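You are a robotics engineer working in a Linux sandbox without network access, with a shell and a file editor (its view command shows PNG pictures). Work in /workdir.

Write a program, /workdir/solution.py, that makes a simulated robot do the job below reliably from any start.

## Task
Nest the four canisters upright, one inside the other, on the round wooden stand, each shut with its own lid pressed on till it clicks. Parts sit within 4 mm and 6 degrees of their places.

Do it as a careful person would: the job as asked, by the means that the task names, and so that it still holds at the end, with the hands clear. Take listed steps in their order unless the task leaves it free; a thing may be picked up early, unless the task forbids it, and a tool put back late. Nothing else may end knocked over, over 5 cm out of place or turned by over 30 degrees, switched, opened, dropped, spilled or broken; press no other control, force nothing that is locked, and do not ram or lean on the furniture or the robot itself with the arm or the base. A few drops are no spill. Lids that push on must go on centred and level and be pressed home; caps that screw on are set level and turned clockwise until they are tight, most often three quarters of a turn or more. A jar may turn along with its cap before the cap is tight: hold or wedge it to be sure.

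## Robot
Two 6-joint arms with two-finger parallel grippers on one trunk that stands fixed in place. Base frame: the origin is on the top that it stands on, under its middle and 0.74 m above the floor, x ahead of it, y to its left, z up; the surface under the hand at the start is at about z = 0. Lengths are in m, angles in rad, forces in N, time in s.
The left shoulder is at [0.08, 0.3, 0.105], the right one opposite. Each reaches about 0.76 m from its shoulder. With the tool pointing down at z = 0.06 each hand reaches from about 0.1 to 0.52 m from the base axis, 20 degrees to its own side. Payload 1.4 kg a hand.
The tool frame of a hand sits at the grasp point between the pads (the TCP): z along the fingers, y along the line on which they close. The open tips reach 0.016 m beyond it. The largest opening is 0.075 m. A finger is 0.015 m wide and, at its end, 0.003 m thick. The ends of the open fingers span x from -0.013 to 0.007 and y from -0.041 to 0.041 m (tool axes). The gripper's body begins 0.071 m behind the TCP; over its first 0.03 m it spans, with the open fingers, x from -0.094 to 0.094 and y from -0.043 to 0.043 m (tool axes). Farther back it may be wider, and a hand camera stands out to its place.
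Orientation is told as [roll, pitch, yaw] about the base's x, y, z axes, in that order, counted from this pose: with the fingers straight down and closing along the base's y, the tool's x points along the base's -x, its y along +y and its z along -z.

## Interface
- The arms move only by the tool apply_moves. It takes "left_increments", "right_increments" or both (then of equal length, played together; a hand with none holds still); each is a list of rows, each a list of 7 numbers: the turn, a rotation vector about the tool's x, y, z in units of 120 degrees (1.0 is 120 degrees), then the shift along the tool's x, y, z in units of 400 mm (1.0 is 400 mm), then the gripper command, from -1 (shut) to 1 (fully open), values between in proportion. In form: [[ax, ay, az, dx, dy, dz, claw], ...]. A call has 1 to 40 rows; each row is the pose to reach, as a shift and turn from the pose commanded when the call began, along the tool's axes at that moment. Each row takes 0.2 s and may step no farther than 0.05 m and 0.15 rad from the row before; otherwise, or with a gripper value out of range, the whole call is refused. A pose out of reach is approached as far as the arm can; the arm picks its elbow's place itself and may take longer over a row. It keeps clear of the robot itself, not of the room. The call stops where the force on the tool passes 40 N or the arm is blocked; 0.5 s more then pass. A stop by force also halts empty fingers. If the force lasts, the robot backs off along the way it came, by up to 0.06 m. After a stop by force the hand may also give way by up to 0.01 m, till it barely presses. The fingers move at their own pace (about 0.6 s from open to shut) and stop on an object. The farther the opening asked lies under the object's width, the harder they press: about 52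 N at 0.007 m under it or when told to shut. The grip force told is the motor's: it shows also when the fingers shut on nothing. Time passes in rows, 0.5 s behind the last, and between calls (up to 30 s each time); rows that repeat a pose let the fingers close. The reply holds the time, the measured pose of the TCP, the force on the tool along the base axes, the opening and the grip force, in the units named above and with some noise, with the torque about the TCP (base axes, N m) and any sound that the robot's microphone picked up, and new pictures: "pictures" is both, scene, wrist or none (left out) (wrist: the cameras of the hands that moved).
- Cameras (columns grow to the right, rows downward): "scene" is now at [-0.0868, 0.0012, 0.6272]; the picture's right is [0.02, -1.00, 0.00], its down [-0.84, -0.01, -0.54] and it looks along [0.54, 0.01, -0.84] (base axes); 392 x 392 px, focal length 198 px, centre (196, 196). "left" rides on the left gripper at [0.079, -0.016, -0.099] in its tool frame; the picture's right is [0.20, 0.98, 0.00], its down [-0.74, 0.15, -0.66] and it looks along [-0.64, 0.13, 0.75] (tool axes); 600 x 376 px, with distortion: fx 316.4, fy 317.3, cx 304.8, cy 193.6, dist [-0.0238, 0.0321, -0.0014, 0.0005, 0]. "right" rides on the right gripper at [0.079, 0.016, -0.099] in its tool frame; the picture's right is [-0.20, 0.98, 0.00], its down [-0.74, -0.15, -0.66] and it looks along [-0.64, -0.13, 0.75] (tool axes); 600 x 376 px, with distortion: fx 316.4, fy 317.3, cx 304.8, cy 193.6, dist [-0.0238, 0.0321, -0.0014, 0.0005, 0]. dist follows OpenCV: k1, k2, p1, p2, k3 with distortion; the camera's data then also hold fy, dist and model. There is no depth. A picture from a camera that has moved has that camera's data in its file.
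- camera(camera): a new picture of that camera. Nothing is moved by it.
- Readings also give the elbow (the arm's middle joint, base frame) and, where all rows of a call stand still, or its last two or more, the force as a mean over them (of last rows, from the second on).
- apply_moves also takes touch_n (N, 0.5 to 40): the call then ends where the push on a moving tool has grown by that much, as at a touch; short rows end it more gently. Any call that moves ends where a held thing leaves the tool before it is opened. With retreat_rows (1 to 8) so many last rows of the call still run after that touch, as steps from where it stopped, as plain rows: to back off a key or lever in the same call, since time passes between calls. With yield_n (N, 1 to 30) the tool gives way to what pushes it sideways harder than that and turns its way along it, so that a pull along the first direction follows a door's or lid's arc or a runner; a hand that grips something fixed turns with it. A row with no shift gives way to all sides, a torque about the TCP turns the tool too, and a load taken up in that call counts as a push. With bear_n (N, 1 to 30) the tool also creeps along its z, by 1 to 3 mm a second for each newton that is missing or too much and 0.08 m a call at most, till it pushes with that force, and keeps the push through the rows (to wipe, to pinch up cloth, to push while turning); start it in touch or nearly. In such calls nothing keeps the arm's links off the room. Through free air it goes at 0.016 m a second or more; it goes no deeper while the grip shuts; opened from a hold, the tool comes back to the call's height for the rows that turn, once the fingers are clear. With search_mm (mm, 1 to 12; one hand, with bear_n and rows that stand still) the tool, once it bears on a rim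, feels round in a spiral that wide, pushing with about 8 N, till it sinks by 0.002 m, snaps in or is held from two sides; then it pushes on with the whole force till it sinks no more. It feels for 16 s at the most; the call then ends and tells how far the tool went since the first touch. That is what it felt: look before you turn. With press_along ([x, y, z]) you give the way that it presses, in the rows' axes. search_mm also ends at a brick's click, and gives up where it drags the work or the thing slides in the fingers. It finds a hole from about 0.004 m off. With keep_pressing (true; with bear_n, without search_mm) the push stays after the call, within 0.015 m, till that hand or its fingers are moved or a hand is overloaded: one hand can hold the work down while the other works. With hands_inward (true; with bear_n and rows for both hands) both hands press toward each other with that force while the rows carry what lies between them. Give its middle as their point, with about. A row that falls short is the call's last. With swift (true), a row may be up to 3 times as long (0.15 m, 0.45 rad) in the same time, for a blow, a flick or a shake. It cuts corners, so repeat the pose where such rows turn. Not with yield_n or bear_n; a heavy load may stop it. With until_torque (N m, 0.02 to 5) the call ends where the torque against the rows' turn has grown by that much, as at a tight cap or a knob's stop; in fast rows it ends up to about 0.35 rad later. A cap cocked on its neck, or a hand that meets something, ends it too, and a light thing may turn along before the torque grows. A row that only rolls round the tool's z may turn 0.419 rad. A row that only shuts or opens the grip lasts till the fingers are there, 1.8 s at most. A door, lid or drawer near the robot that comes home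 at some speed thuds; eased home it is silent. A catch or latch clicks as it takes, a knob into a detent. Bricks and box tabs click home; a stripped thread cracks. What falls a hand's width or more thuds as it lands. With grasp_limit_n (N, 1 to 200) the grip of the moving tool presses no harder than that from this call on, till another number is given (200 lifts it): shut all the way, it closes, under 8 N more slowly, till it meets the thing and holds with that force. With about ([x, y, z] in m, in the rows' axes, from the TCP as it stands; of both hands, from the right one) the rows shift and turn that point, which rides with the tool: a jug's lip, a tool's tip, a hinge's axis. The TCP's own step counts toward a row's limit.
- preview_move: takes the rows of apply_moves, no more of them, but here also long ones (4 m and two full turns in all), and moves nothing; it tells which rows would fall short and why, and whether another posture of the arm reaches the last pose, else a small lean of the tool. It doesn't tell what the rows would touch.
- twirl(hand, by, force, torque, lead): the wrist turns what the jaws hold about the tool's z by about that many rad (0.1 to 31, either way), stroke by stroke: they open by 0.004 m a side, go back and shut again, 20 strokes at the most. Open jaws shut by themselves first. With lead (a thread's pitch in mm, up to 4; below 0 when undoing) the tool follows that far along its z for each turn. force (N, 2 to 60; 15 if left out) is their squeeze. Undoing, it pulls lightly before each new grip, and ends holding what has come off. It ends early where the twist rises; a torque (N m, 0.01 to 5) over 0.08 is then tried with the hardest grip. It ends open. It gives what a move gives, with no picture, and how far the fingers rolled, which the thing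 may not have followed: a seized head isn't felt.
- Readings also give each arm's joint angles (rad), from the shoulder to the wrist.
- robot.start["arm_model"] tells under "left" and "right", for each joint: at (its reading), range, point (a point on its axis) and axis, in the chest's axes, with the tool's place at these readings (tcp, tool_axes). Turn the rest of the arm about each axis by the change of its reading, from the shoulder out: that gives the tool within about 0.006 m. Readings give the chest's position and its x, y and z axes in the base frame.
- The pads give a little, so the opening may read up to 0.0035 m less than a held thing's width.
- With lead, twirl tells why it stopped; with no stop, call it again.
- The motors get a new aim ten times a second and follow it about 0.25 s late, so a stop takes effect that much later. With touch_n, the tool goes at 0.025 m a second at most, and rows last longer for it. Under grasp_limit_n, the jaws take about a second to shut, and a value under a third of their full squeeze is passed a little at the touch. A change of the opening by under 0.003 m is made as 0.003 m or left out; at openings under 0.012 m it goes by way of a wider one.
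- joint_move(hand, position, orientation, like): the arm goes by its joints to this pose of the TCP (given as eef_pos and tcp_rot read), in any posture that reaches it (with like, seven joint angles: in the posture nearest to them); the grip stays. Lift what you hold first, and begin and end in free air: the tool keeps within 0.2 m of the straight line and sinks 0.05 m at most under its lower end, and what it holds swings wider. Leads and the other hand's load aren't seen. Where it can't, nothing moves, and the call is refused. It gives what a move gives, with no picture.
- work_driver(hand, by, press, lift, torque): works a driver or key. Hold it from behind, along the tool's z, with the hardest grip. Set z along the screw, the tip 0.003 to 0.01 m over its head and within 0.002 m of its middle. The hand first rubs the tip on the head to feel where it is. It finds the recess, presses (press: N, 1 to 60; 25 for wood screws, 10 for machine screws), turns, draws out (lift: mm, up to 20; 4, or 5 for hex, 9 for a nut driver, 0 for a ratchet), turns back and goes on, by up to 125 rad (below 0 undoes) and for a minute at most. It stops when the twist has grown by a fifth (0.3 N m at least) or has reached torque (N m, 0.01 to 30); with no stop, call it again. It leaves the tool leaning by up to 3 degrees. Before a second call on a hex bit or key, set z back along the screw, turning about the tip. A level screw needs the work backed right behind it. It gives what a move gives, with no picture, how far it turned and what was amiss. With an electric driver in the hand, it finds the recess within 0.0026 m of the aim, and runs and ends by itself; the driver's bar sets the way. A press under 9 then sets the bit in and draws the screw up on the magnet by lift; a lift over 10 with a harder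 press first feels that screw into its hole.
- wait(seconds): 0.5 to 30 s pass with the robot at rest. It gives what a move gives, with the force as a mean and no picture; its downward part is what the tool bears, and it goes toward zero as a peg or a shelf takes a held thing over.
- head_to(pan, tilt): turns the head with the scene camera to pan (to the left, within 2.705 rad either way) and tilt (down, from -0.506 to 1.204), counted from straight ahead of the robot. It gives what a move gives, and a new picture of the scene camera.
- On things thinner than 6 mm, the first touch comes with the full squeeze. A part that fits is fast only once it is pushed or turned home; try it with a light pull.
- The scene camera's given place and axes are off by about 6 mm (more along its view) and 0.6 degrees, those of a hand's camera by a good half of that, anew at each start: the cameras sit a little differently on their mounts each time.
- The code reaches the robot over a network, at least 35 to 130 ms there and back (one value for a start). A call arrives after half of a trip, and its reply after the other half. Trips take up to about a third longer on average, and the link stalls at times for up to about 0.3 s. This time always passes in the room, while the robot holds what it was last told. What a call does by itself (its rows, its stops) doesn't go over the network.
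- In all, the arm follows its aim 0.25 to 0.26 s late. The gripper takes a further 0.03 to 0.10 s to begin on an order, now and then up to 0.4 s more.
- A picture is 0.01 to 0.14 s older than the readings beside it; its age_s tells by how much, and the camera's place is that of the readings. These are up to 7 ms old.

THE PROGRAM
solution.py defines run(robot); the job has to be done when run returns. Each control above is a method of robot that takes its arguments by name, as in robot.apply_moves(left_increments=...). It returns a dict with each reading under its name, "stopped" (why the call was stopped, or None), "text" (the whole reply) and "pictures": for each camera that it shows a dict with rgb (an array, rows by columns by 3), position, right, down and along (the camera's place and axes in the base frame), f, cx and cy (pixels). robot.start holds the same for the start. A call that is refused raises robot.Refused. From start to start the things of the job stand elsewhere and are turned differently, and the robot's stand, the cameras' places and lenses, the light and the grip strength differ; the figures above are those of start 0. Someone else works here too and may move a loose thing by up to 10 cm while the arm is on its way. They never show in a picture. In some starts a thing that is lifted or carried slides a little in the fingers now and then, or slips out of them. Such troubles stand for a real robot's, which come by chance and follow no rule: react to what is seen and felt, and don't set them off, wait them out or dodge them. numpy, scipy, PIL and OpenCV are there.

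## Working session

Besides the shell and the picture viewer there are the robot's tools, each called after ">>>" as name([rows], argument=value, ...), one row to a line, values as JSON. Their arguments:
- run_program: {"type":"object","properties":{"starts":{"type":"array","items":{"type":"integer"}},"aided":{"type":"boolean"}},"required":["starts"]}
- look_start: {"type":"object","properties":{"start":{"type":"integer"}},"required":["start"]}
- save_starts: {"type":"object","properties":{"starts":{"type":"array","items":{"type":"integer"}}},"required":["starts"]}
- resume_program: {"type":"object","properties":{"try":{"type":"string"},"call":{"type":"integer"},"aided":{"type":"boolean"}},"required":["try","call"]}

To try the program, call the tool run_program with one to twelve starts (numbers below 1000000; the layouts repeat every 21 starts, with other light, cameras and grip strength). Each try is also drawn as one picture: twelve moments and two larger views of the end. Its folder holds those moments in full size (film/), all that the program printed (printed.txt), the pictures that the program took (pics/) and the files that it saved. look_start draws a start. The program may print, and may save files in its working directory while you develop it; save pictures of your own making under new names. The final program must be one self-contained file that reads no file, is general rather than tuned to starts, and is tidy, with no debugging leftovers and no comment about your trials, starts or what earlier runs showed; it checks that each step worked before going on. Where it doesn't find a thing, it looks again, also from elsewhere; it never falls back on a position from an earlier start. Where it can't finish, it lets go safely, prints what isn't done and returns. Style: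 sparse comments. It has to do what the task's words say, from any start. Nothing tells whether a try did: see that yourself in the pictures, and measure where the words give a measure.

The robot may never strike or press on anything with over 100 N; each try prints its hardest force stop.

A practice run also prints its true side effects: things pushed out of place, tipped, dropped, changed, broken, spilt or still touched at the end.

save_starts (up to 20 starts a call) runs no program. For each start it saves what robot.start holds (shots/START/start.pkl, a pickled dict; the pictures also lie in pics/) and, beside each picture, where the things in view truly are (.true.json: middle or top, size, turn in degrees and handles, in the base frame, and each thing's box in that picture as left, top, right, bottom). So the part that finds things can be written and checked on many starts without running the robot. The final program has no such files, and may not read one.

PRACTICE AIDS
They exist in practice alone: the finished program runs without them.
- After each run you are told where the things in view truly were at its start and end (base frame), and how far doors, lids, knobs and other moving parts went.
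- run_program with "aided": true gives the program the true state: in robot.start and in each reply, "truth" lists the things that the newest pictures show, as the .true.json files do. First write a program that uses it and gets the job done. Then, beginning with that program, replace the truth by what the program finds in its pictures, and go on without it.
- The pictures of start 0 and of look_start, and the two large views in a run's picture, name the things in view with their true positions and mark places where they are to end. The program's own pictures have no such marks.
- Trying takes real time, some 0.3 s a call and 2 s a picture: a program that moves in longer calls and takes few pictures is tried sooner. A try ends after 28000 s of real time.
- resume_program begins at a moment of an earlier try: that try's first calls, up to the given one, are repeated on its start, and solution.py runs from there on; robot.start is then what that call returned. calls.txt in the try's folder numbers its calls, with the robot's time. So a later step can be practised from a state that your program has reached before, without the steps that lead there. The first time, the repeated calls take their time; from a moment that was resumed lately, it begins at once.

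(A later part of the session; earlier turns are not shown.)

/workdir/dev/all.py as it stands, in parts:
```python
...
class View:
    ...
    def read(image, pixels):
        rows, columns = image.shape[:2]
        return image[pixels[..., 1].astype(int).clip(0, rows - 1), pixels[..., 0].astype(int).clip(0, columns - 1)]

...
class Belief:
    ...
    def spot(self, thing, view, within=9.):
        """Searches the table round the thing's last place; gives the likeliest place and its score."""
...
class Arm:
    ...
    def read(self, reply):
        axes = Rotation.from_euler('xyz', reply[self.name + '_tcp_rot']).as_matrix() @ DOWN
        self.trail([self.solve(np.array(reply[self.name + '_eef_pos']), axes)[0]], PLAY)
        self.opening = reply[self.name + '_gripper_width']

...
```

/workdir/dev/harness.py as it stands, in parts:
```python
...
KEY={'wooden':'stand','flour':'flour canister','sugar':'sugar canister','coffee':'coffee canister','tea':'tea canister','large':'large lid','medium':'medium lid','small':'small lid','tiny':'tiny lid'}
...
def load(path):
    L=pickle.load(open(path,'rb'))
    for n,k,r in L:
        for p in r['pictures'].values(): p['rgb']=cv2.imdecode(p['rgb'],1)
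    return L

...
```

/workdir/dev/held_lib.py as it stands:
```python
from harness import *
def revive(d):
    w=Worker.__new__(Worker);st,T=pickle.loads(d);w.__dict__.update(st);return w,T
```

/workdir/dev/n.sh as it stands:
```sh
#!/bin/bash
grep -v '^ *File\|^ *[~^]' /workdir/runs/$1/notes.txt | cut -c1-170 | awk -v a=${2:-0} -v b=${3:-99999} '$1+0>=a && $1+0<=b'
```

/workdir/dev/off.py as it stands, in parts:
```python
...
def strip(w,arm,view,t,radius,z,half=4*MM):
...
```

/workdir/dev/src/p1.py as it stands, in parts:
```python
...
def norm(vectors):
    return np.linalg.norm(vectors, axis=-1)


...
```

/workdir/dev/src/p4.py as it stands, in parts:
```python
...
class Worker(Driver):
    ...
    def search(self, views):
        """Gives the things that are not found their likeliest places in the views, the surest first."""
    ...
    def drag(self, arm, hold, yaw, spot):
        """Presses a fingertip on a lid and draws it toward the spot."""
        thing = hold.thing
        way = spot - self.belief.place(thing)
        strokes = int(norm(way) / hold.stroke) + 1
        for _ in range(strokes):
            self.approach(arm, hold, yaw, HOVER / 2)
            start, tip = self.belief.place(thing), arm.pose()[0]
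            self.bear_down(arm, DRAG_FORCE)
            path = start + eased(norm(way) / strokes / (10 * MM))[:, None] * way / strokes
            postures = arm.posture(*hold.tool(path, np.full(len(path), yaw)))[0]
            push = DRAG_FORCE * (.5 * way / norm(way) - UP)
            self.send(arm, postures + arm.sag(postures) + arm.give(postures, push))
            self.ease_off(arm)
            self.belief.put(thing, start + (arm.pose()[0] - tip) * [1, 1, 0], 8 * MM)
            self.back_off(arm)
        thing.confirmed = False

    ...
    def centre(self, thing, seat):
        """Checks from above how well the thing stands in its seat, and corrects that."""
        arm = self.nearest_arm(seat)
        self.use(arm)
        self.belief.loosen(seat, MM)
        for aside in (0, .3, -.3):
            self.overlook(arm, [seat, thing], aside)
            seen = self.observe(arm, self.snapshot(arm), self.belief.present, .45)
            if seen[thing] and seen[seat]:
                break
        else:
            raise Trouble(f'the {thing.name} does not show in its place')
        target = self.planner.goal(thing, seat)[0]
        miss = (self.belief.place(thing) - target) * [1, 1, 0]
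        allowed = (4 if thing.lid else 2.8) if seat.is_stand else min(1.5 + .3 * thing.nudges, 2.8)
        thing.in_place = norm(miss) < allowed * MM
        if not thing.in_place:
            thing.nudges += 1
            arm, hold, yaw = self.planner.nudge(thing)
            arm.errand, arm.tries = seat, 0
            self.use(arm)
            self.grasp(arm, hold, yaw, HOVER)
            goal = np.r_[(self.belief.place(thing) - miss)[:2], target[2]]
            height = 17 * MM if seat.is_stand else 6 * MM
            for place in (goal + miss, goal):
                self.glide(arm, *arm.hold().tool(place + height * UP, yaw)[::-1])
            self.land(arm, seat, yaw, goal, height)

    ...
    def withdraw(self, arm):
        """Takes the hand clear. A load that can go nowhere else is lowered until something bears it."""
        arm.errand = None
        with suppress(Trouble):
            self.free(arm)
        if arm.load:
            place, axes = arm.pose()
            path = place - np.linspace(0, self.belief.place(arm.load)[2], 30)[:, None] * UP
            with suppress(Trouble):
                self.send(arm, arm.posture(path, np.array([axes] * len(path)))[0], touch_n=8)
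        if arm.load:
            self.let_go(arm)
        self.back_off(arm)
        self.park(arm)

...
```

>>> run_program(starts=[118,120,121,122,123,124,125,126,127,128,129,130], aided=true)

```text
start 118: the program ran to its end; ended at 710 s after 378 calls; force stops 0; side effects: none; picture: runs/053_start118/film.png
truly, at the start (base frame, m): wooden stand middle [0.494, 0.272, 0.011], turned 1.0 degrees; flour canister middle [0.281, 0.293, 0.062], turned 79.0 degrees; sugar canister middle [0.3, 0.474, 0.048], turned -167.0 degrees; coffee canister middle [0.358, 0.69, 0.035], turned 104.0 degrees; tea canister middle [0.293, -0.049, 0.021], turned -51.0 degrees; large canister lid middle [0.512, 0.496, 0.014], turned -18.0 degrees; medium canister lid middle [0.47, 0.061, 0.014], turned 62.0 degrees; small canister lid middle [0.163, 0.113, 0.014], turned 82.0 degrees; tiny canister lid middle [0.499, 0.749, 0.014], turned 137.0 degrees
truly, at the end (base frame, m): wooden stand middle [0.494, 0.272, 0.011], turned 1.0 degrees; flour canister middle [0.495, 0.272, 0.072], turned 56.0 degrees; large canister lid middle [0.495, 0.272, 0.139], turned -45.0 degrees
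140 => tea [1. 0. 4.] nudges 0; 206 => coffee [ 1. -1. 14.] nudges 0; 270 => flour [ 1. -1. 10.] nudges 0; 317 => sugar [-1. 1. 4.] nudges 1; 354 => flour [ 1. 0. 10.] nudges 0; 356 calls 357 pics 94 real 569 cpu 60

start 120: the program ran to its end; ended at 832 s after 409 calls; force stops 0; side effects: none; picture: runs/053_start120/film.png
truly, at the start (base frame, m): wooden stand middle [0.325, -0.2, 0.011], turned -90.0 degrees; flour canister middle [0.543, 0.043, 0.062], turned -24.0 degrees; sugar canister middle [0.515, -0.189, 0.048], turned -10.0 degrees; coffee canister middle [0.178, -0.622, 0.035], turned 26.0 degrees; tea canister middle [0.406, 0.267, 0.021], turned 127.0 degrees; large canister lid middle [0.222, -0.445, 0.014], turned -175.0 degrees; medium canister lid middle [0.171, 0.032, 0.014], turned -17.0 degrees; small canister lid middle [0.189, 0.206, 0.014], turned 144.0 degrees; tiny canister lid middle [0.407, -0.445, 0.014], turned -100.0 degrees
truly, at the end (base frame, m): wooden stand middle [0.325, -0.2, 0.011], turned -90.0 degrees; flour canister middle [0.324, -0.198, 0.072], turned -48.0 degrees; large canister lid middle [0.324, -0.198, 0.139], turned -114.0 degrees
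The shut sugar canister fell; what is in it may have shifted, and cannot be checked.
130 => tea [-1. 1. 4.] nudges 0; 218 => coffee [ 1. 0. 12.] nudges 0; 267 T pick the flour slipped out; 305 => flour [-1. 2. 10.] nudges 0; 318 T deliver the sugar slipped out; 347 => sugar [ 1. -2. 4.] nudges 0; 385 => flour [-1. 2. 10.] nudges 0; 387 calls 388 pics 107 real 638 cpu 71

start 121: the program ran to its end; ended at 921 s after 448 calls; force stops 0; side effects: none; picture: runs/053_start121/film.png
truly, at the start (base frame, m): wooden stand middle [0.375, 0.25, 0.011], turned -90.0 degrees; flour canister middle [0.503, 0.477, 0.062], turned -91.0 degrees; sugar canister middle [0.668, 0.168, 0.048], turned -89.0 degrees; coffee canister middle [0.448, 0.032, 0.035], turned -79.0 degrees; tea canister middle [0.538, 0.632, 0.021], turned 85.0 degrees; large canister lid middle [0.263, 0.045, 0.014], turned -174.0 degrees; medium canister lid middle [0.319, 0.47, 0.014], turned 155.0 degrees; small canister lid middle [0.216, 0.697, 0.014], turned 99.0 degrees; tiny canister lid middle [0.212, -0.148, 0.014], turned 156.0 degrees
truly, at the end (base frame, m): wooden stand middle [0.375, 0.25, 0.011], turned -90.0 degrees; flour canister middle [0.376, 0.25, 0.072], turned -121.0 degrees; large canister lid middle [0.376, 0.25, 0.139], turned -133.0 degrees
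181 => MOVED sugar 0.54/-1.00 err 38; 194 => tea [0. 0. 4.] nudges 0; 291 => coffee [1. 0. 4.] nudges 0; 355 => flour [ 1. 0. 10.] nudges 0; 385 => sugar [-1. 0. 14.] nudges 0; 423 => flour [ 1. 0. 10.] nudges 0; 425 calls 426 pics 122 real 691 cpu 78

start 122: the program ran to its end; ended at 786 s after 389 calls; force stops 0; side effects: none; picture: runs/053_start122/film.png
truly, at the start (base frame, m): wooden stand middle [0.375, -0.25, 0.011], turned -90.0 degrees; flour canister middle [0.518, 0.015, 0.062], turned 178.0 degrees; sugar canister middle [0.587, -0.308, 0.048], turned -117.0 degrees; coffee canister middle [0.438, -0.473, 0.035], turned -96.0 degrees; tea canister middle [0.429, 0.157, 0.021], turned 152.0 degrees; large canister lid middle [0.299, -0.451, 0.014], turned -180.0 degrees; medium canister lid middle [0.158, -0.158, 0.014], turned -163.0 degrees; small canister lid middle [0.154, 0.06, 0.014], turned 80.0 degrees; tiny canister lid middle [0.416, -0.647, 0.014], turned 54.0 degrees
truly, at the end (base frame, m): wooden stand middle [0.375, -0.25, 0.011], turned -90.0 degrees; flour canister middle [0.374, -0.25, 0.072], turned 168.0 degrees; sugar canister middle [0.375, -0.25, 0.062], turned -86.0 degrees; coffee canister middle [0.375, -0.251, 0.052], turned -62.0 degrees; tea canister middle [0.375, -0.251, 0.043], turned 20.0 degrees; large canister lid middle [0.374, -0.25, 0.139], turned -133.0 degrees; medium canister lid middle [0.375, -0.25, 0.116], turned -170.0 degrees; tiny canister lid middle [0.375, -0.251, 0.07], turned 110.0 degrees
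136 => tea [1. 0. 4.] nudges 0; 223 => coffee [0. 0. 4.] nudges 0; 289 => flour [-1. 0. 10.] nudges 0; 316 => sugar [1. 0. 4.] nudges 0; 320 T grasp the large lid is not where it was; 364 => flour [-1. 0. 10.] nudges 0; 366 calls 367 pics 103 real 619 cpu 71

start 123: the program ran to its end; ended at 829 s after 421 calls; force stops 0; side effects: none; picture: runs/053_start123/film.png
truly, at the start (base frame, m): wooden stand middle [0.4, -0.353, 0.011], turned -86.0 degrees; flour canister middle [0.522, -0.143, 0.062], turned -97.0 degrees; sugar canister middle [0.647, -0.445, 0.048], turned -5.0 degrees; coffee canister middle [0.465, -0.558, 0.035], turned -50.0 degrees; tea canister middle [0.461, 0.02, 0.021], turned 167.0 degrees; large canister lid middle [0.264, -0.568, 0.014], turned 174.0 degrees; medium canister lid middle [0.257, -0.158, 0.014], turned -175.0 degrees; small canister lid middle [0.321, 0.005, 0.014], turned -118.0 degrees; tiny canister lid middle [0.235, -0.722, 0.014], turned -73.0 degrees
truly, at the end (base frame, m): wooden stand middle [0.4, -0.353, 0.011], turned -86.0 degrees; flour canister middle [0.4, -0.352, 0.072], turned -124.0 degrees; sugar canister middle [0.399, -0.353, 0.062], turned -22.0 degrees; large canister lid middle [0.4, -0.352, 0.139], turned -143.0 degrees; medium canister lid middle [0.399, -0.353, 0.116], turned 141.0 degrees; small canister lid middle [0.4, -0.354, 0.093], turned -176.0 degrees
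150 => tea [0. 1. 4.] nudges 2; 246 => coffee [0. 0. 4.] nudges 0; 313 => flour [ 0. 1. 10.] nudges 0; 359 => sugar [-1. -1. 4.] nudges 1; 396 => flour [ 0. 1. 10.] nudges 0; 397 calls 398 pics 100 real 606 cpu 59

start 124: the program ran to its end; ended at 904 s after 432 calls; force stops 0; side effects: none; picture: runs/053_start124/film.png
truly, at the start (base frame, m): wooden stand middle [0.325, -0.2, 0.011], turned -90.0 degrees; flour canister middle [0.624, -0.075, 0.062], turned 157.0 degrees; sugar canister middle [0.54, -0.267, 0.048], turned -88.0 degrees; coffee canister middle [0.417, -0.475, 0.035], turned -174.0 degrees; tea canister middle [0.361, 0.243, 0.021], turned -132.0 degrees; large canister lid middle [0.237, -0.417, 0.014], turned -8.0 degrees; medium canister lid middle [0.19, -0.001, 0.014], turned -179.0 degrees; small canister lid middle [0.201, 0.165, 0.014], turned 172.0 degrees; tiny canister lid middle [0.2, -0.639, 0.014], turned -173.0 degrees
truly, at the end (base frame, m): wooden stand middle [0.325, -0.2, 0.011], turned -90.0 degrees; flour canister middle [0.324, -0.201, 0.072], turned 172.0 degrees; sugar canister middle [0.324, -0.201, 0.062], turned -70.0 degrees; coffee canister middle [0.325, -0.2, 0.052], turned -125.0 degrees; tea canister middle [0.325, -0.201, 0.043], turned 167.0 degrees; large canister lid middle [0.324, -0.201, 0.139], turned 67.0 degrees
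186 => tea [-1. 0. 4.] nudges 0; 259 => coffee [0. 1. 4.] nudges 0; 344 => flour [-1. -1. 10.] nudges 0; 370 => sugar [1. 0. 4.] nudges 0; 408 => flour [-1. -1. 10.] nudges 0; 410 calls 411 pics 122 real 661 cpu 76

start 125: the program ran to its end; ended at 1008 s after 442 calls; force stops 0; side effects: none; picture: runs/053_start125/film.png
truly, at the start (base frame, m): wooden stand middle [0.371, 0.264, 0.011], turned -96.0 degrees; flour canister middle [0.465, 0.515, 0.062], turned -8.0 degrees; sugar canister middle [0.63, 0.122, 0.048], turned -23.0 degrees; coffee canister middle [0.471, -0.173, 0.035], turned 135.0 degrees; tea canister middle [0.381, 0.66, 0.021], turned 150.0 degrees; large canister lid middle [0.385, 0.042, 0.014], turned 169.0 degrees; medium canister lid middle [0.205, 0.507, 0.014], turned -106.0 degrees; small canister lid middle [0.205, 0.674, 0.014], turned 120.0 degrees; tiny canister lid middle [0.166, -0.105, 0.014], turned 12.0 degrees
truly, at the end (base frame, m): wooden stand middle [0.371, 0.264, 0.011], turned -96.0 degrees; flour canister middle [0.37, 0.262, 0.072], turned -41.0 degrees; large canister lid middle [0.37, 0.262, 0.139], turned -157.0 degrees
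139 => tea [ 0. -1. 4.] nudges 0; 236 => coffee [0. 0. 4.] nudges 0; 329 => flour [-1. -2. 10.] nudges 0; 379 => sugar [1. 1. 4.] nudges 0; 417 => flour [-1. -2. 10.] nudges 0; 419 calls 420 pics 109 real 716 cpu 78

start 126: the program ran to its end; ended at 997 s after 478 calls; force stops 0; side effects: none; picture: runs/053_start126/film.png
truly, at the start (base frame, m): wooden stand middle [0.465, -0.042, 0.011], turned 91.0 degrees; flour canister middle [0.174, -0.15, 0.062], turned -10.0 degrees; sugar canister middle [0.195, 0.091, 0.048], turned -82.0 degrees; coffee canister middle [0.243, 0.283, 0.035], turned 107.0 degrees; tea canister middle [0.487, -0.395, 0.021], turned -108.0 degrees; large canister lid middle [0.485, 0.16, 0.014], turned 0.0 degrees; medium canister lid middle [0.537, -0.239, 0.014], turned -77.0 degrees; small canister lid middle [0.607, -0.439, 0.014], turned 12.0 degrees; tiny canister lid middle [0.458, 0.323, 0.014], turned 73.0 degrees
truly, at the end (base frame, m): wooden stand middle [0.465, -0.042, 0.011], turned 91.0 degrees; flour canister middle [0.465, -0.044, 0.072], turned -6.0 degrees; large canister lid middle [0.465, -0.044, 0.139], turned -72.0 degrees
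169 => tea [-2. 0. 4.] nudges 2; 255 => coffee [ 1. -1. 4.] nudges 0; 324 => flour [ 0. -2. 10.] nudges 0; 371 => sugar [-1. 2. 4.] nudges 1; 387 T deliver the large lid slipped out; 455 => flour [ 0. -2. 10.] nudges 0; 457 calls 458 pics 118 real 744 cpu 79

start 127: the program ran to its end; ended at 1123 s after 503 calls; force stops 0; side effects: none; picture: runs/053_start127/film.png
truly, at the start (base frame, m): wooden stand middle [0.375, 0.25, 0.011], turned -90.0 degrees; flour canister middle [0.631, 0.381, 0.062], turned 173.0 degrees; sugar canister middle [0.55, -0.002, 0.048], turned -108.0 degrees; coffee canister middle [0.436, -0.195, 0.035], turned 82.0 degrees; tea canister middle [0.496, 0.644, 0.021], turned 105.0 degrees; large canister lid middle [0.332, 0.012, 0.014], turned 142.0 degrees; medium canister lid middle [0.402, 0.466, 0.014], turned -168.0 degrees; small canister lid middle [0.131, 0.531, 0.014], turned 36.0 degrees; tiny canister lid middle [0.259, -0.206, 0.014], turned -39.0 degrees
truly, at the end (base frame, m): wooden stand middle [0.375, 0.25, 0.011], turned -90.0 degrees; flour canister middle [0.376, 0.251, 0.072], turned 160.0 degrees; large canister lid middle [0.376, 0.251, 0.139], turned -178.0 degrees
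167 => tea [ 0. -1. 4.] nudges 1; 258 => coffee [1. 0. 4.] nudges 0; 373 => flour [ 1. -1. 10.] nudges 0; 424 => sugar [0. 2. 4.] nudges 0; 435 T pick the large lid slipped out; 479 => flour [ 1. 1. 10.] nudges 0; 480 calls 481 pics 122 real 816 cpu 86

start 128: the program ran to its end; ended at 823 s after 401 calls; force stops 0; side effects: none; picture: runs/053_start128/film.png
truly, at the start (base frame, m): wooden stand middle [0.425, -0.15, 0.011], turned 90.0 degrees; flour canister middle [0.305, -0.407, 0.062], turned -107.0 degrees; sugar canister middle [0.21, -0.068, 0.048], turned 47.0 degrees; coffee canister middle [0.296, 0.178, 0.035], turned 39.0 degrees; tea canister middle [0.37, -0.591, 0.021], turned 175.0 degrees; large canister lid middle [0.608, 0.06, 0.014], turned 93.0 degrees; medium canister lid middle [0.563, -0.347, 0.014], turned -2.0 degrees; small canister lid middle [0.483, -0.485, 0.014], turned -179.0 degrees; tiny canister lid middle [0.507, 0.284, 0.014], turned -37.0 degrees
truly, at the end (base frame, m): wooden stand middle [0.425, -0.15, 0.011], turned 90.0 degrees; flour canister middle [0.425, -0.149, 0.072], turned -62.0 degrees; large canister lid middle [0.425, -0.149, 0.139], turned 28.0 degrees
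133 => tea [0. 1. 4.] nudges 0; 212 => coffee [-1. 1. 4.] nudges 0; 281 => flour [ 1. 0. 10.] nudges 0; 308 => sugar [1. 0. 4.] nudges 0; 376 => flour [ 0. 1. 10.] nudges 0; 378 calls 379 pics 97 real 618 cpu 67

start 129: the program ran to its end; ended at 827 s after 410 calls; force stops 0; side effects: none; picture: runs/053_start129/film.png
truly, at the start (base frame, m): wooden stand middle [0.38, 0.248, 0.011], turned -90.0 degrees; flour canister middle [0.474, 0.466, 0.062], turned -89.0 degrees; sugar canister middle [0.618, 0.17, 0.048], turned -83.0 degrees; coffee canister middle [0.44, 0.011, 0.035], turned -105.0 degrees; tea canister middle [0.369, 0.613, 0.021], turned 52.0 degrees; large canister lid middle [0.26, 0.028, 0.014], turned -174.0 degrees; medium canister lid middle [0.286, 0.435, 0.014], turned -180.0 degrees; small canister lid middle [0.214, 0.598, 0.014], turned -42.0 degrees; tiny canister lid middle [0.414, -0.218, 0.014], turned 108.0 degrees
truly, at the end (base frame, m): wooden stand middle [0.38, 0.248, 0.011], turned -90.0 degrees; flour canister middle [0.381, 0.25, 0.072], turned -118.0 degrees; large canister lid middle [0.381, 0.25, 0.139], turned -131.0 degrees
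76 T grasp the tiny lid is not where it was; 153 => tea [0. 1. 4.] nudges 0; 243 => coffee [0. 0. 4.] nudges 0; 307 => flour [ 1. 1. 10.] nudges 0; 349 => sugar [-2. 0. 4.] nudges 1; 388 => flour [ 1. 2. 10.] nudges 0; 389 calls 390 pics 106 real 639 cpu 72

start 130: the program ran to its end; ended at 825 s after 391 calls; force stops 0; side effects: none; picture: runs/053_start130/film.png
truly, at the start (base frame, m): wooden stand middle [0.404, -0.162, 0.011], turned 134.0 degrees; flour canister middle [0.333, -0.405, 0.062], turned -139.0 degrees; sugar canister middle [0.165, -0.104, 0.048], turned 115.0 degrees; coffee canister middle [0.087, 0.084, 0.035], turned 65.0 degrees; tea canister middle [0.666, -0.404, 0.021], turned 33.0 degrees; large canister lid middle [0.309, 0.038, 0.014], turned 46.0 degrees; medium canister lid middle [0.597, -0.053, 0.014], turned 20.0 degrees; small canister lid middle [0.696, -0.263, 0.014], turned -96.0 degrees; tiny canister lid middle [0.285, 0.221, 0.014], turned -2.0 degrees
truly, at the end (base frame, m): wooden stand middle [0.405, -0.161, 0.011], turned 134.0 degrees; flour canister middle [0.406, -0.16, 0.072], turned -101.0 degrees; sugar canister middle [0.406, -0.161, 0.062], turned 95.0 degrees; large canister lid middle [0.406, -0.16, 0.139], turned 14.0 degrees; small canister lid middle [0.407, -0.162, 0.093], turned -73.0 degrees
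137 => tea [-1. 0. 4.] nudges 0; 230 => coffee [1. 0. 4.] nudges 0; 299 => flour [ 1. 0. 10.] nudges 0; 326 => sugar [0. 0. 4.] nudges 0; 367 => flour [ 1. 1. 10.] nudges 0; 369 calls 370 pics 97 real 617 cpu 61
```

```bash
cd /workdir/dev; cat > inner.py <<'E'
from harness import *
import sys
for run in sys.argv[1:]:
    L=pickle.load(open(f'/workdir/runs/{run}/log.pkl','rb'))
    T={}
    for i,(n,k,r) in enumerate(L):
        for t in r.get('truth',[]):
            key=t['name'].split()[0]
            if key in KEY: T[key]=(i,np.array(t['centre']),t.get('tilt'))
    s=T['wooden'][1]
    Z=dict(flour=72,sugar=62,coffee=52,tea=43,large=139,medium=116,small=93,tiny=70)
    print(run[-8:],len(L),' '.join('%s@%d(%.0f,%.0f,%.0f)%s'%(k[:3],T[k][0],*((T[k][1]-s)[:2]*1e3),T[k][1][2]*1e3-Z[k],'t%s'%T[k][2] if T[k][2] else '') for k in Z if norm((T[k][1]-s)[:2])<.02))
E
python inner.py $(cd ../runs; ls -d 053*); ./n.sh 053_start120 305 350 | cut -c1-130
```

```text
start118 357 flo@356(1,0,0) sug@317(0,0,0) lar@356(1,0,0) med@356(0,0,0)
start120 388 flo@387(-1,2,0) sug@347(0,0,0) lar@387(-1,2,0) med@387(0,1,0)
start121 426 flo@425(1,0,0) sug@375(0,0,10) cof@425(0,0,0) tea@425(0,1,0) lar@425(1,0,0) med@425(0,-1,0) tin@425(0,1,0)
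start122 367 flo@366(-1,0,0) sug@366(0,0,0) cof@366(0,-1,0) tea@366(0,-1,0) lar@366(-1,0,0) med@366(0,0,0) tin@366(0,-1,0)
start123 398 flo@397(0,1,0) sug@397(-1,0,0) lar@397(0,1,0) med@397(-1,0,0) sma@397(0,-1,0)
start124 411 flo@410(-1,-1,0) sug@410(-1,-1,0) cof@410(0,0,0) tea@410(0,-1,0) lar@410(-1,-1,0) med@410(-1,-1,0)
start125 420 flo@419(-1,-2,0) sug@419(-1,-1,0) lar@419(-1,-2,0) med@419(-1,-1,0)
start126 458 flo@457(0,-2,0) sug@377(-1,0,0) cof@377(0,0,0) lar@457(0,-2,0) med@457(0,-1,0) sma@377(0,0,0)
start127 481 flo@480(1,1,0) sug@480(0,2,0) lar@480(1,1,0) med@480(0,2,0)
start128 379 flo@378(0,1,0) sug@314(2,0,0) lar@378(0,1,0) med@356(2,0,0) sma@314(2,1,0)
start129 390 flo@389(1,2,0) sug@389(-1,1,0) cof@389(-1,2,0) tea@389(-2,4,0) lar@389(1,2,0) med@389(-1,1,0) tin@389(-2,4,0)
start130 370 flo@369(1,1,0) sug@369(1,0,0) lar@369(1,1,0) med@369(1,0,0) sma@369(2,-1,0)
305     check flour true [-1.  2. 10.] tilt 0 believed [-1.1  1.8 10. ]
305     see flo+67/72/3.6 sta+62/50/1.3 lar+68/89/0.8
305     => flour [-1.  2. 10.] tilt 0 nudges 0
305 advance sugar flour
305 park left
306     stays stand 0.10/-1.00 err 6
306 pick right sugar p0.46 x-5 y-0 -0.459
309     see sug+62/71/1.9
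312     see sug+60/58/0.7
316     see sug+66/79/0.2
317     stays stand 0.12/-1.00 err 6
317     stays large lid 0.12/-1.00 err 7
317     held [   5.    -0.1 -119.8    1.2    0.3] planned [   5.2    0.  -119.9] w 22.6 lag [  4.1  15.9 -16.   16.2   1.    4.3]
317 deliver right flour
318    ! stopped in row 7 (right hand): the held thing left the tool; the commanded pose is now the measured one None
318    TROUBLE in deliver the sugar canister slipped out
319 inspect sugar
319 park left
321     see sug+49/67/30.8
321 advance sugar flour
321 park left
322     stays stand 0.14/-1.00 err 6
322 pick right sugar p0.46 x-5 y-0 0.139
325     see sug+59/81/0.9
328     see sug+55/62/0.7
332     see sug+63/72/0.3
333     stays stand 0.18/-1.00 err 6
333     stays large lid 0.18/-1.00 err 7
333     held [   5.2   -0.2 -118.7    0.8    7.8] planned [   5.2    0.  -119.9] w 22.4 lag [-4.2  8.5  6.7  2.3  1.   0.8]
333 deliver right flour
335     see sug+59/33/0.1 flo+70/79/1.7
340     see sug+73/94/0.2 flo+65/83/1.0
343     let go [ 0.7 -1.5  3.8]
345 advance sugar flour
345 park left
347     check sugar true [ 1. -2.  4.] tilt 0 believed [ 1.5 -1.4  4. ]
347     see sug+76/85/0.5 flo+67/92/1.5
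347     => sugar [ 1. -2.  4.] tilt 0 nudges 0
347 advance large lid flour
347 park left
348     stays stand 0.10/-1.00 err 6
348     stays large lid 0.10/-1.00 err 7
348 pick right large lid p0.20 x-3 y-0 -0.704
```

```bash
cd /workdir/dev; cat > inner2.py <<'E'
from harness import *
import sys
Z=dict(flour=72,sugar=62,coffee=52,tea=43,large=139,medium=116,small=93,tiny=70)
ALT=dict(flour='large',sugar='medium',coffee='small',tea='tiny')
for run in sys.argv[1:]:
    try: L=pickle.load(open(f'/workdir/runs/{run}/log.pkl','rb'))
    except Exception: continue
    T={}
    for i,(n,k,r) in enumerate(L):
        for t in r.get('truth',[]):
            key=t['name'].split()[0]
            if key in KEY: T[key]=(i,np.array(t['centre']),t.get('tilt'))
    if 'wooden' not in T: continue
    s=T['wooden'][1];out=[]
    for k in ALT:
        c=[T[q] for q in (k,ALT[k]) if q in T and norm((T[q][1]-s)[:2])<.03 and abs(T[q][1][2]*1e3-Z[q])<2]
        if c:
            i,p,_=max(c,key=lambda x:x[0]);d=(p-s)[:2]*1e3
            out.append('%s(%2.0f,%2.0f)%s'%(k[:3],*d,'!' if norm(d)>3.5 else ' '))
        else: out.append(' '*11)
    if out[0].strip() and (out[2].strip() or out[3].strip()): print(run,*out)
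E
python inner2.py $(cd ../runs; ls -d 04[0-9]* 05[2-9]*); head -30 creep.py
```

```text
043_start66 flo( 1, 0)  sug(-1, 0)  cof( 0, 0)  tea( 1, 1) 
043_start68 flo( 0, 0)  sug( 1, 1)  cof( 1, 1)             
043_start69 flo( 2,-1)  sug( 1, 0)  cof( 1, 1)             
043_start73 flo( 1, 1)  sug( 0, 0)  cof( 1, 0)  tea( 0, 1) 
043_start77 flo( 1, 0)  sug( 1, 0)  cof( 0, 2)             
043_start81 flo( 1, 0)  sug( 0,-1)  cof( 0,-2)             
043_start82 flo( 1,-1)  sug( 1, 0)  cof( 1, 2)  tea( 1, 1) 
047_start77 flo( 2,-1)  sug( 1, 0)  cof( 1, 0)             
047_start95 flo( 0, 1)  sug( 0, 1)  cof( 0, 0)             
047_start98 flo( 1, 0)  sug( 0, 0)  cof( 1, 1)  tea( 0, 2) 
048_start105 flo( 2, 1)  sug( 1, 1)  cof( 2, 1)             
048_start107 flo( 0, 0)  sug( 0, 0)  cof( 1,-1)             
048_start108 flo( 0, 1)  sug(-2, 1)  cof(-1, 0)  tea(-1, 1) 
048_start109 flo( 2, 1)  sug( 0, 0)  cof( 1,-1)             
048_start111 flo( 1, 1)  sug( 1, 0)  cof( 1, 0)             
048_start113 flo( 1, 0)  sug( 0, 0)  cof( 0,-2)  tea( 1,-1) 
048_start114 flo(-1,-1)  sug(-1, 0)  cof(-1,-1)             
052_start115 flo( 0, 2)  sug( 0, 1)  cof( 1, 1)             
052_start116 flo( 2, 0)  sug( 1, 0)  cof( 3,-1)  tea( 4,-1)!
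052_start119 flo(-2,-1)  sug(-2,-1)  cof(-1, 0)             
053_start121 flo( 1, 0)  sug( 0,-1)  cof( 0, 0)  tea( 0, 1) 
053_start122 flo(-1, 0)  sug( 0, 0)  cof( 0,-1)  tea( 0,-1) 
053_start123 flo( 0, 1)  sug(-1, 0)  cof( 0,-1)             
053_start124 flo(-1,-1)  sug(-1,-1)  cof( 0, 0)  tea( 0,-1) 
053_start126 flo( 0,-2)  sug( 0,-1)  cof( 0, 0)             
053_start128 flo( 0, 1)  sug( 2, 0)  cof( 2, 1)             
053_start129 flo( 1, 2)  sug(-1, 1)  cof(-1, 2)  tea(-2, 4)!
053_start130 flo( 1, 1)  sug( 1, 0)  cof( 2,-1)             
"""creep.py RUN... : shift of the contents of a shut canister in each hold"""
from harness import *
for run in sys.argv[1:]:
    L=pickle.load(open(f'/workdir/runs/{run}/log.pkl','rb'));out=[]
    for outer,inner in ((('coffee','small'),('tea','tiny')),(('sugar','medium'),('coffee','small'))):
        hold=None;shut=False;last=None;yaw=None
        for i,(n,k,r) in enumerate(L):
            T={t['name'].split()[0]:t for t in r.get('truth',[])}
            a=[T[x] for x in outer if x in T];b=[T[x] for x in inner if x in T]
            if len(a)==2 and norm(np.array(a[0]['centre'][:2])-a[1]['centre'][:2])<.004 and a[1]['centre'][2]-a[0]['centre'][2]<.056: shut=True
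            if not shut or not a: continue
            d=None
            if b and outer[0] in T:
                d=turn(-np.radians(T[outer[0]]['yaw'])*UP)@((np.array(b[0]['centre'])-a[0]['centre'])*[1e3,1e3,0])
                if norm(d)>16: d=None
            side=[s for s in('left','right') if r[s+'_grip_force']>8 and .018<r[s+'_gripper_width']<.026 and norm(np.array(r[s+'_eef_pos'][:2])-a[0]['centre'][:2])<.02]
            if side:
                s=side[0];ax=Rotation.from_euler('xyz',r[s+'_tcp_rot']).as_matrix()
                hold=hold or dict(i=i,t=r['time_s'],d=[last] if last is not None else [],p=np.arccos(ax[2,2]),g=r[s+'_grip_force'],z=0);hold['z']=max(hold['z'],a[0]['foot_top_z'][0]);hold['e']=r['time_s']
                if d is not None: hold['d'].append(d)
            elif hold:
                if d is not None: hold['d'].append(d)
                D=hold['d']
                if hold['z']>.03 and hold['e']-hold['t']>8 and len(D)>3: out.append('%s@%d p%.2f g%.0f %.0fs n%d %.1f'%(inner[0][:3],hold['i'],hold['p'],hold['g'],hold['e']-hold['t'],len(D),norm(np.mean(D[-2:],0)-np.mean(D[:2],0))))
                hold=None
            if d is not None: last=d
    print(run[2:].replace('start',''),' | '.join(out))
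```

```bash
cd /workdir/dev; python creep.py $(cd ../runs; ls -d 048* 05[2-9]*) | grep '@'; grep -h "check tea\|check coffee\|check sugar" ../runs/048*/notes.txt ../runs/05[23]*/notes.txt | sed 's/[][]/ /g' | awk '{print $3,$5,$6,$7,$11,$12}' > /tmp/ck.txt; python - <<'E'
import numpy as np
R=[l.split() for l in open('/tmp/ck.txt')]
for k in ('tea','coffee','sugar'):
    A=np.array([[float(x) for x in r[1:]] for r in R if r[0]==k and float(r[3])<5])
    print(k,len(A),'true rms',np.sqrt((A[:,:2]**2).sum(1).mean()).round(2),'believed rms',np.sqrt((A[:,3:]**2).sum(1).mean()).round(2),'diff rms',np.sqrt(((A[:,:2]-A[:,3:])**2).sum(1).mean()).round(2),'(rounding .58)')
E
```

```text
8_105 cof@293 p0.80 g19 35s n18 0.3
8_107 tea@185 p0.36 g10 24s n15 0.1 | cof@280 p0.66 g16 27s n15 0.5
8_108 tea@228 p0.30 g9 28s n15 0.5 | tea@315 p0.57 g19 29s n16 0.0 | cof@315 p0.57 g19 29s n16 1.0
8_109 cof@355 p0.61 g16 34s n19 0.6
8_110 tea@274 p0.40 g10 28s n17 1.1
8_111 tea@185 p0.49 g13 26s n16 0.6 | cof@275 p0.57 g17 26s n16 0.5
8_113 tea@206 p0.33 g13 31s n16 1.4 | tea@298 p0.46 g19 37s n17 1.0 | cof@298 p0.46 g19 37s n17 1.0
8_114 cof@349 p0.56 g16 12s n10 1.0
2_115 cof@444 p0.51 g16 29s n17 0.7
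2_116 tea@219 p0.34 g17 36s n17 0.6 | tea@316 p0.59 g17 29s n16 0.3 | cof@316 p0.59 g17 29s n16 0.4
2_119 tea@410 p0.30 g15 28s n15 0.2 | cof@507 p0.61 g17 29s n17 0.6
3_121 tea@268 p0.40 g16 37s n21 0.9 | tea@364 p0.55 g17 42s n19 0.7 | cof@364 p0.55 g17 42s n13 0.0
3_122 tea@206 p0.38 g15 28s n15 1.2 | tea@299 p0.51 g16 28s n15 0.5 | cof@299 p0.51 g16 28s n15 1.0
3_123 cof@322 p0.61 g16 30s n16 0.9
3_124 tea@237 p0.53 g15 33s n20 1.0 | tea@352 p0.53 g16 35s n16 1.4 | cof@352 p0.53 g16 35s n16 0.7
3_126 cof@334 p0.79 g19 36s n17 0.8
3_128 cof@290 p0.65 g17 28s n16 0.5
3_129 tea@224 p0.29 g14 30s n17 1.0 | tea@316 p0.57 g18 29s n16 1.0 | cof@316 p0.57 g18 29s n16 1.1
3_130 cof@307 p0.61 g16 30s n17 0.2
tea 33 true rms 1.64 believed rms 1.55 diff rms 0.75 (rounding .58)
coffee 27 true rms 1.05 believed rms 0.95 diff rms 0.73 (rounding .58)
sugar 36 true rms 1.45 believed rms 1.43 diff rms 1.33 (rounding .58)
```

```bash
cd /workdir/dev; python - <<'E'
import glob,re,numpy as np
S={}
for f in sorted(glob.glob('../runs/04[3-9]*/notes.txt')+glob.glob('../runs/05[23]*/notes.txt')):
    seq={};lg=None
    for l in open(f):
        m=re.search(r'check (tea|coffee|sugar|flour) true \[(.*?)\].*believed \[(.*?)\]',l)
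        if 'let go [' in l: lg=np.array(l.split('[')[1].split(']')[0].split(),float)[:2]
        if m:
            b=np.array(m[3].split(),float)[:2]
            if m[1]=='flour': fl=b;continue
            if m[1]=='sugar': b=b+fl/2;lg=lg+fl/2
            seq.setdefault(m[1],[]).append((np.hypot(*b),np.hypot(*lg),np.hypot(*(b-lg))))
    for k,v in seq.items(): S.setdefault(k,[]).append(v)
for k,v in S.items():
    print(k,'first',np.sort([x[0][0] for x in v]).round(1))
    print('   at letgo rms %.2f, jump rms %.2f'%tuple(np.sqrt(np.mean([np.square(x[0][1:]) for x in v],0))))
    print('   later',[[round(y[0],1) for y in x] for x in v if len(x)>1])
E
```

```text
tea first [0.1 0.2 0.2 0.3 0.3 0.4 0.4 0.4 0.4 0.4 0.4 0.5 0.5 0.5 0.6 0.6 0.6 0.6
 0.7 0.7 0.7 0.7 0.7 0.8 0.9 1.1 1.1 1.1 1.1 1.2 1.3 1.4 1.5 1.8 1.8 1.9
 1.9 1.9 2.  2.  2.  5.1 7.4]
   at letgo rms 0.64, jump rms 1.58
   later [[np.float64(1.9), np.float64(0.8)], [np.float64(2.0), np.float64(1.6)], [np.float64(2.0), np.float64(0.9)], [np.float64(7.4), np.float64(4.0), np.float64(1.6)], [np.float64(1.8), np.float64(0.9)], [np.float64(2.0), np.float64(1.0)], [np.float64(1.9), np.float64(0.9)], [np.float64(1.9), np.float64(2.0), np.float64(0.6)], [np.float64(1.8), np.float64(6.3), np.float64(1.9)], [np.float64(5.1), np.float64(0.4)]]
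coffee first [0.1 0.2 0.2 0.2 0.4 0.4 0.4 0.4 0.4 0.4 0.5 0.5 0.5 0.6 0.6 0.6 0.7 0.7
 0.7 0.8 0.9 0.9 0.9 1.  1.  1.  1.  1.1 1.1 1.1 1.1 1.1 1.2 1.2 1.2 1.3
 1.3 1.4 1.6 1.8 2.  2.5]
   at letgo rms 0.79, jump rms 0.81
   later [[np.float64(2.0), np.float64(1.8)], [np.float64(2.5), np.float64(1.1)], [np.float64(1.6), np.float64(0.8)], [np.float64(1.8), np.float64(1.0)]]
sugar first [0.4 0.4 0.5 0.5 0.6 0.7 0.8 0.8 0.9 0.9 0.9 1.1 1.1 1.1 1.1 1.1 1.2 1.2
 1.2 1.2 1.2 1.3 1.3 1.3 1.4 1.4 1.5 1.6 1.7 1.7 1.7 1.8 1.8 1.9 1.9 1.9
 2.  2.1 2.1 2.3 2.6 3.3]
   at letgo rms 1.02, jump rms 1.16
   later [[np.float64(1.8), np.float64(0.7)], [np.float64(1.2), np.float64(0.8)], [np.float64(3.3), np.float64(1.8)], [np.float64(2.0), np.float64(1.1)], [np.float64(1.9), np.float64(0.5)], [np.float64(1.7), np.float64(0.3)], [np.float64(1.3), np.float64(0.4)], [np.float64(2.1), np.float64(0.6)], [np.float64(1.7), np.float64(0.8)], [np.float64(2.1), np.float64(0.3)], [np.float64(2.6), np.float64(1.0)], [np.float64(2.3), np.float64(0.2)], [np.float64(1.8), np.float64(0.3)]]
```

```bash
cd /workdir/dev; ls -d ../runs/0[3-5]*/ | wc -l; for f in ../runs/0[2-5]*/notes.txt; do r=$(echo $f | cut -d/ -f3); s=$(grep -h "slipped out" $f | sed 's/ *TROUBLE in//; s/ slipped out//; s/ canister//; s/ the//' | tr '\n' ';'); [ -n "$s" ] && echo $r $s; done; cat slides.py | head -30
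```

```text
85
030_start11 57 fetch tea;
033_start1 444 deliver large lid;
034_start8 352 pick sugar;
048_start109 312 deliver flour;
052_start115 475 pick large lid;
053_start120 267 pick flour;318 deliver sugar;
053_start126 387 deliver large lid;
053_start127 435 pick large lid;
"""slides.py RUN... : changes of the true pose of the held thing in the believed tool frame"""
from harness import *
from held_lib import revive
for run in sys.argv[1:]:
    L=pickle.load(open(f'/workdir/runs/{run}/log.pkl','rb'));S=pickle.load(open(f'/workdir/runs/{run}/states.pkl','rb'));out=[]
    w,_=revive(S[-1][3])
    for arm in w.arms:
        prev=None;n_h=0;arm.load=None
        for i,(n,k,r) in enumerate(L):
            if r[arm.name+'_grip_force']<6 or r[arm.name+'_gripper_width']<.001: prev=None;continue
            arm.read(r);p,a=arm.pose();best=None
            for t in r.get('truth',[]):
                key=KEY.get(t['name'].split()[0])
                if not key or key=='stand': continue
                c=np.array(t['centre']);wd=r[arm.name+'_gripper_width']
                if 'lid' in key and .018<wd<.026 and norm(c-p)<.035 or 'lid' not in key and (wd<.008 and abs(norm((c-p)[:2])-THINGS[key][1])<.015 and abs(t['foot_top_z'][1]-p[2])<.025 or wd>.05 and key[0]=='t'and norm(c-p)<.04): best=key,turn(-np.arctan2(-a[1,0],-a[0,0])*UP)@(c-p)*1e3,t['tilt']
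            if not best: continue
            if prev and prev[0]==best[0] and (norm(best[1]-prev[1])>4) and len(k.get(arm.name+'_increments',[0]*9))>2: out.append('%d %s %s t%d>%d'%(i,best[0][:3],(best[1]-prev[1]).round().astype(int).tolist(),prev[2],best[2]))
            prev=best
    print(run[2:].replace('start',''),' | '.join(out)[:420])
```

```bash
cd /workdir/dev; python - <<'E'
p='src/p4.py';s=open(p).read()
a="min(1.5 + .3 * thing.nudges, 2.8)";assert a in s
s=s.replace(a,"min(1.1 + .35 * thing.nudges, 2.8)")
a="""            with suppress(Trouble):
                self.withdraw(arm)""";assert a in s
s=s.replace(a,"""            with suppress(Trouble, ValueError):
                self.withdraw(arm)""")
a='''"""Presses a fingertip on a lid and draws it toward the spot."""''';assert a in s
s=s.replace(a,'''"""Draws a lid toward the spot with a fingertip."""''')
open(p,'w').write(s)
E
./mk.sh 0 3 10 14; cp all.py ../solution.py; awk 'length>120' all.py | wc -l; python -m pyflakes all.py 2>&1 | head; grep -n "truth\|open(\|pickle\|print(" all.py
```

```text
0 OK    r:tea/0.05>(0.30,-0.02) l:tin/0.05 l:tea/0.05 r:sma/0.60>(0.30,-0.02) l:sma/0.05 l:cof/0.33 r:med/0.20 r:flo/0.33 r:sug/0.74 l:lar/0.60 14s
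3 OK    l:tea/0.33>(0.34,-0.12) r:tin/0.05 l:tea/0.46 l:sma/0.33 l:sug/0.60>(0.22,0.60) l:cof/0.33 l:med/0.20 l:flo/0.33 l:sug/0.46 l:lar/0.20 16s
10 OK    r:tea/0.05>(0.22,0.04) l:tin/0.05 l:tea/0.05 r:DRAG sma/0.75>(0.61,-0.57) r:sma/0.74>(0.18,0.06) l:sma/0.05 r:cof/0.46 r:med/0.46 r:flo/0.20 r:sug/0.60 r:lar/0.60 18s
14 OK    r:tea/0.74>(0.18,0.04) l:tin/0.05 r:tea/0.05 r:sug/0.05>(0.16,0.06) r:DRAG sma/1.05>(0.78,-0.42) r:DRAG sma/0.85>(0.73,-0.41) r:HOOK sma/0.85>(0.61,-0.39) r:sma/0.60 l:cof/0.33 r:med/0.46 r:flo/0.20 r:sug/0.60 r:lar/0.33 30s
0
python3.13: No module named pyflakes
1180:            print(f'The shut {thing.name} fell; what is in it may have shifted, and cannot be checked.')
1732:            print(f'Not done: the {thing.name} is not known to sit right on or in the {seat.name}.')
1734:            print('Last trouble:', troubles[-1])
```

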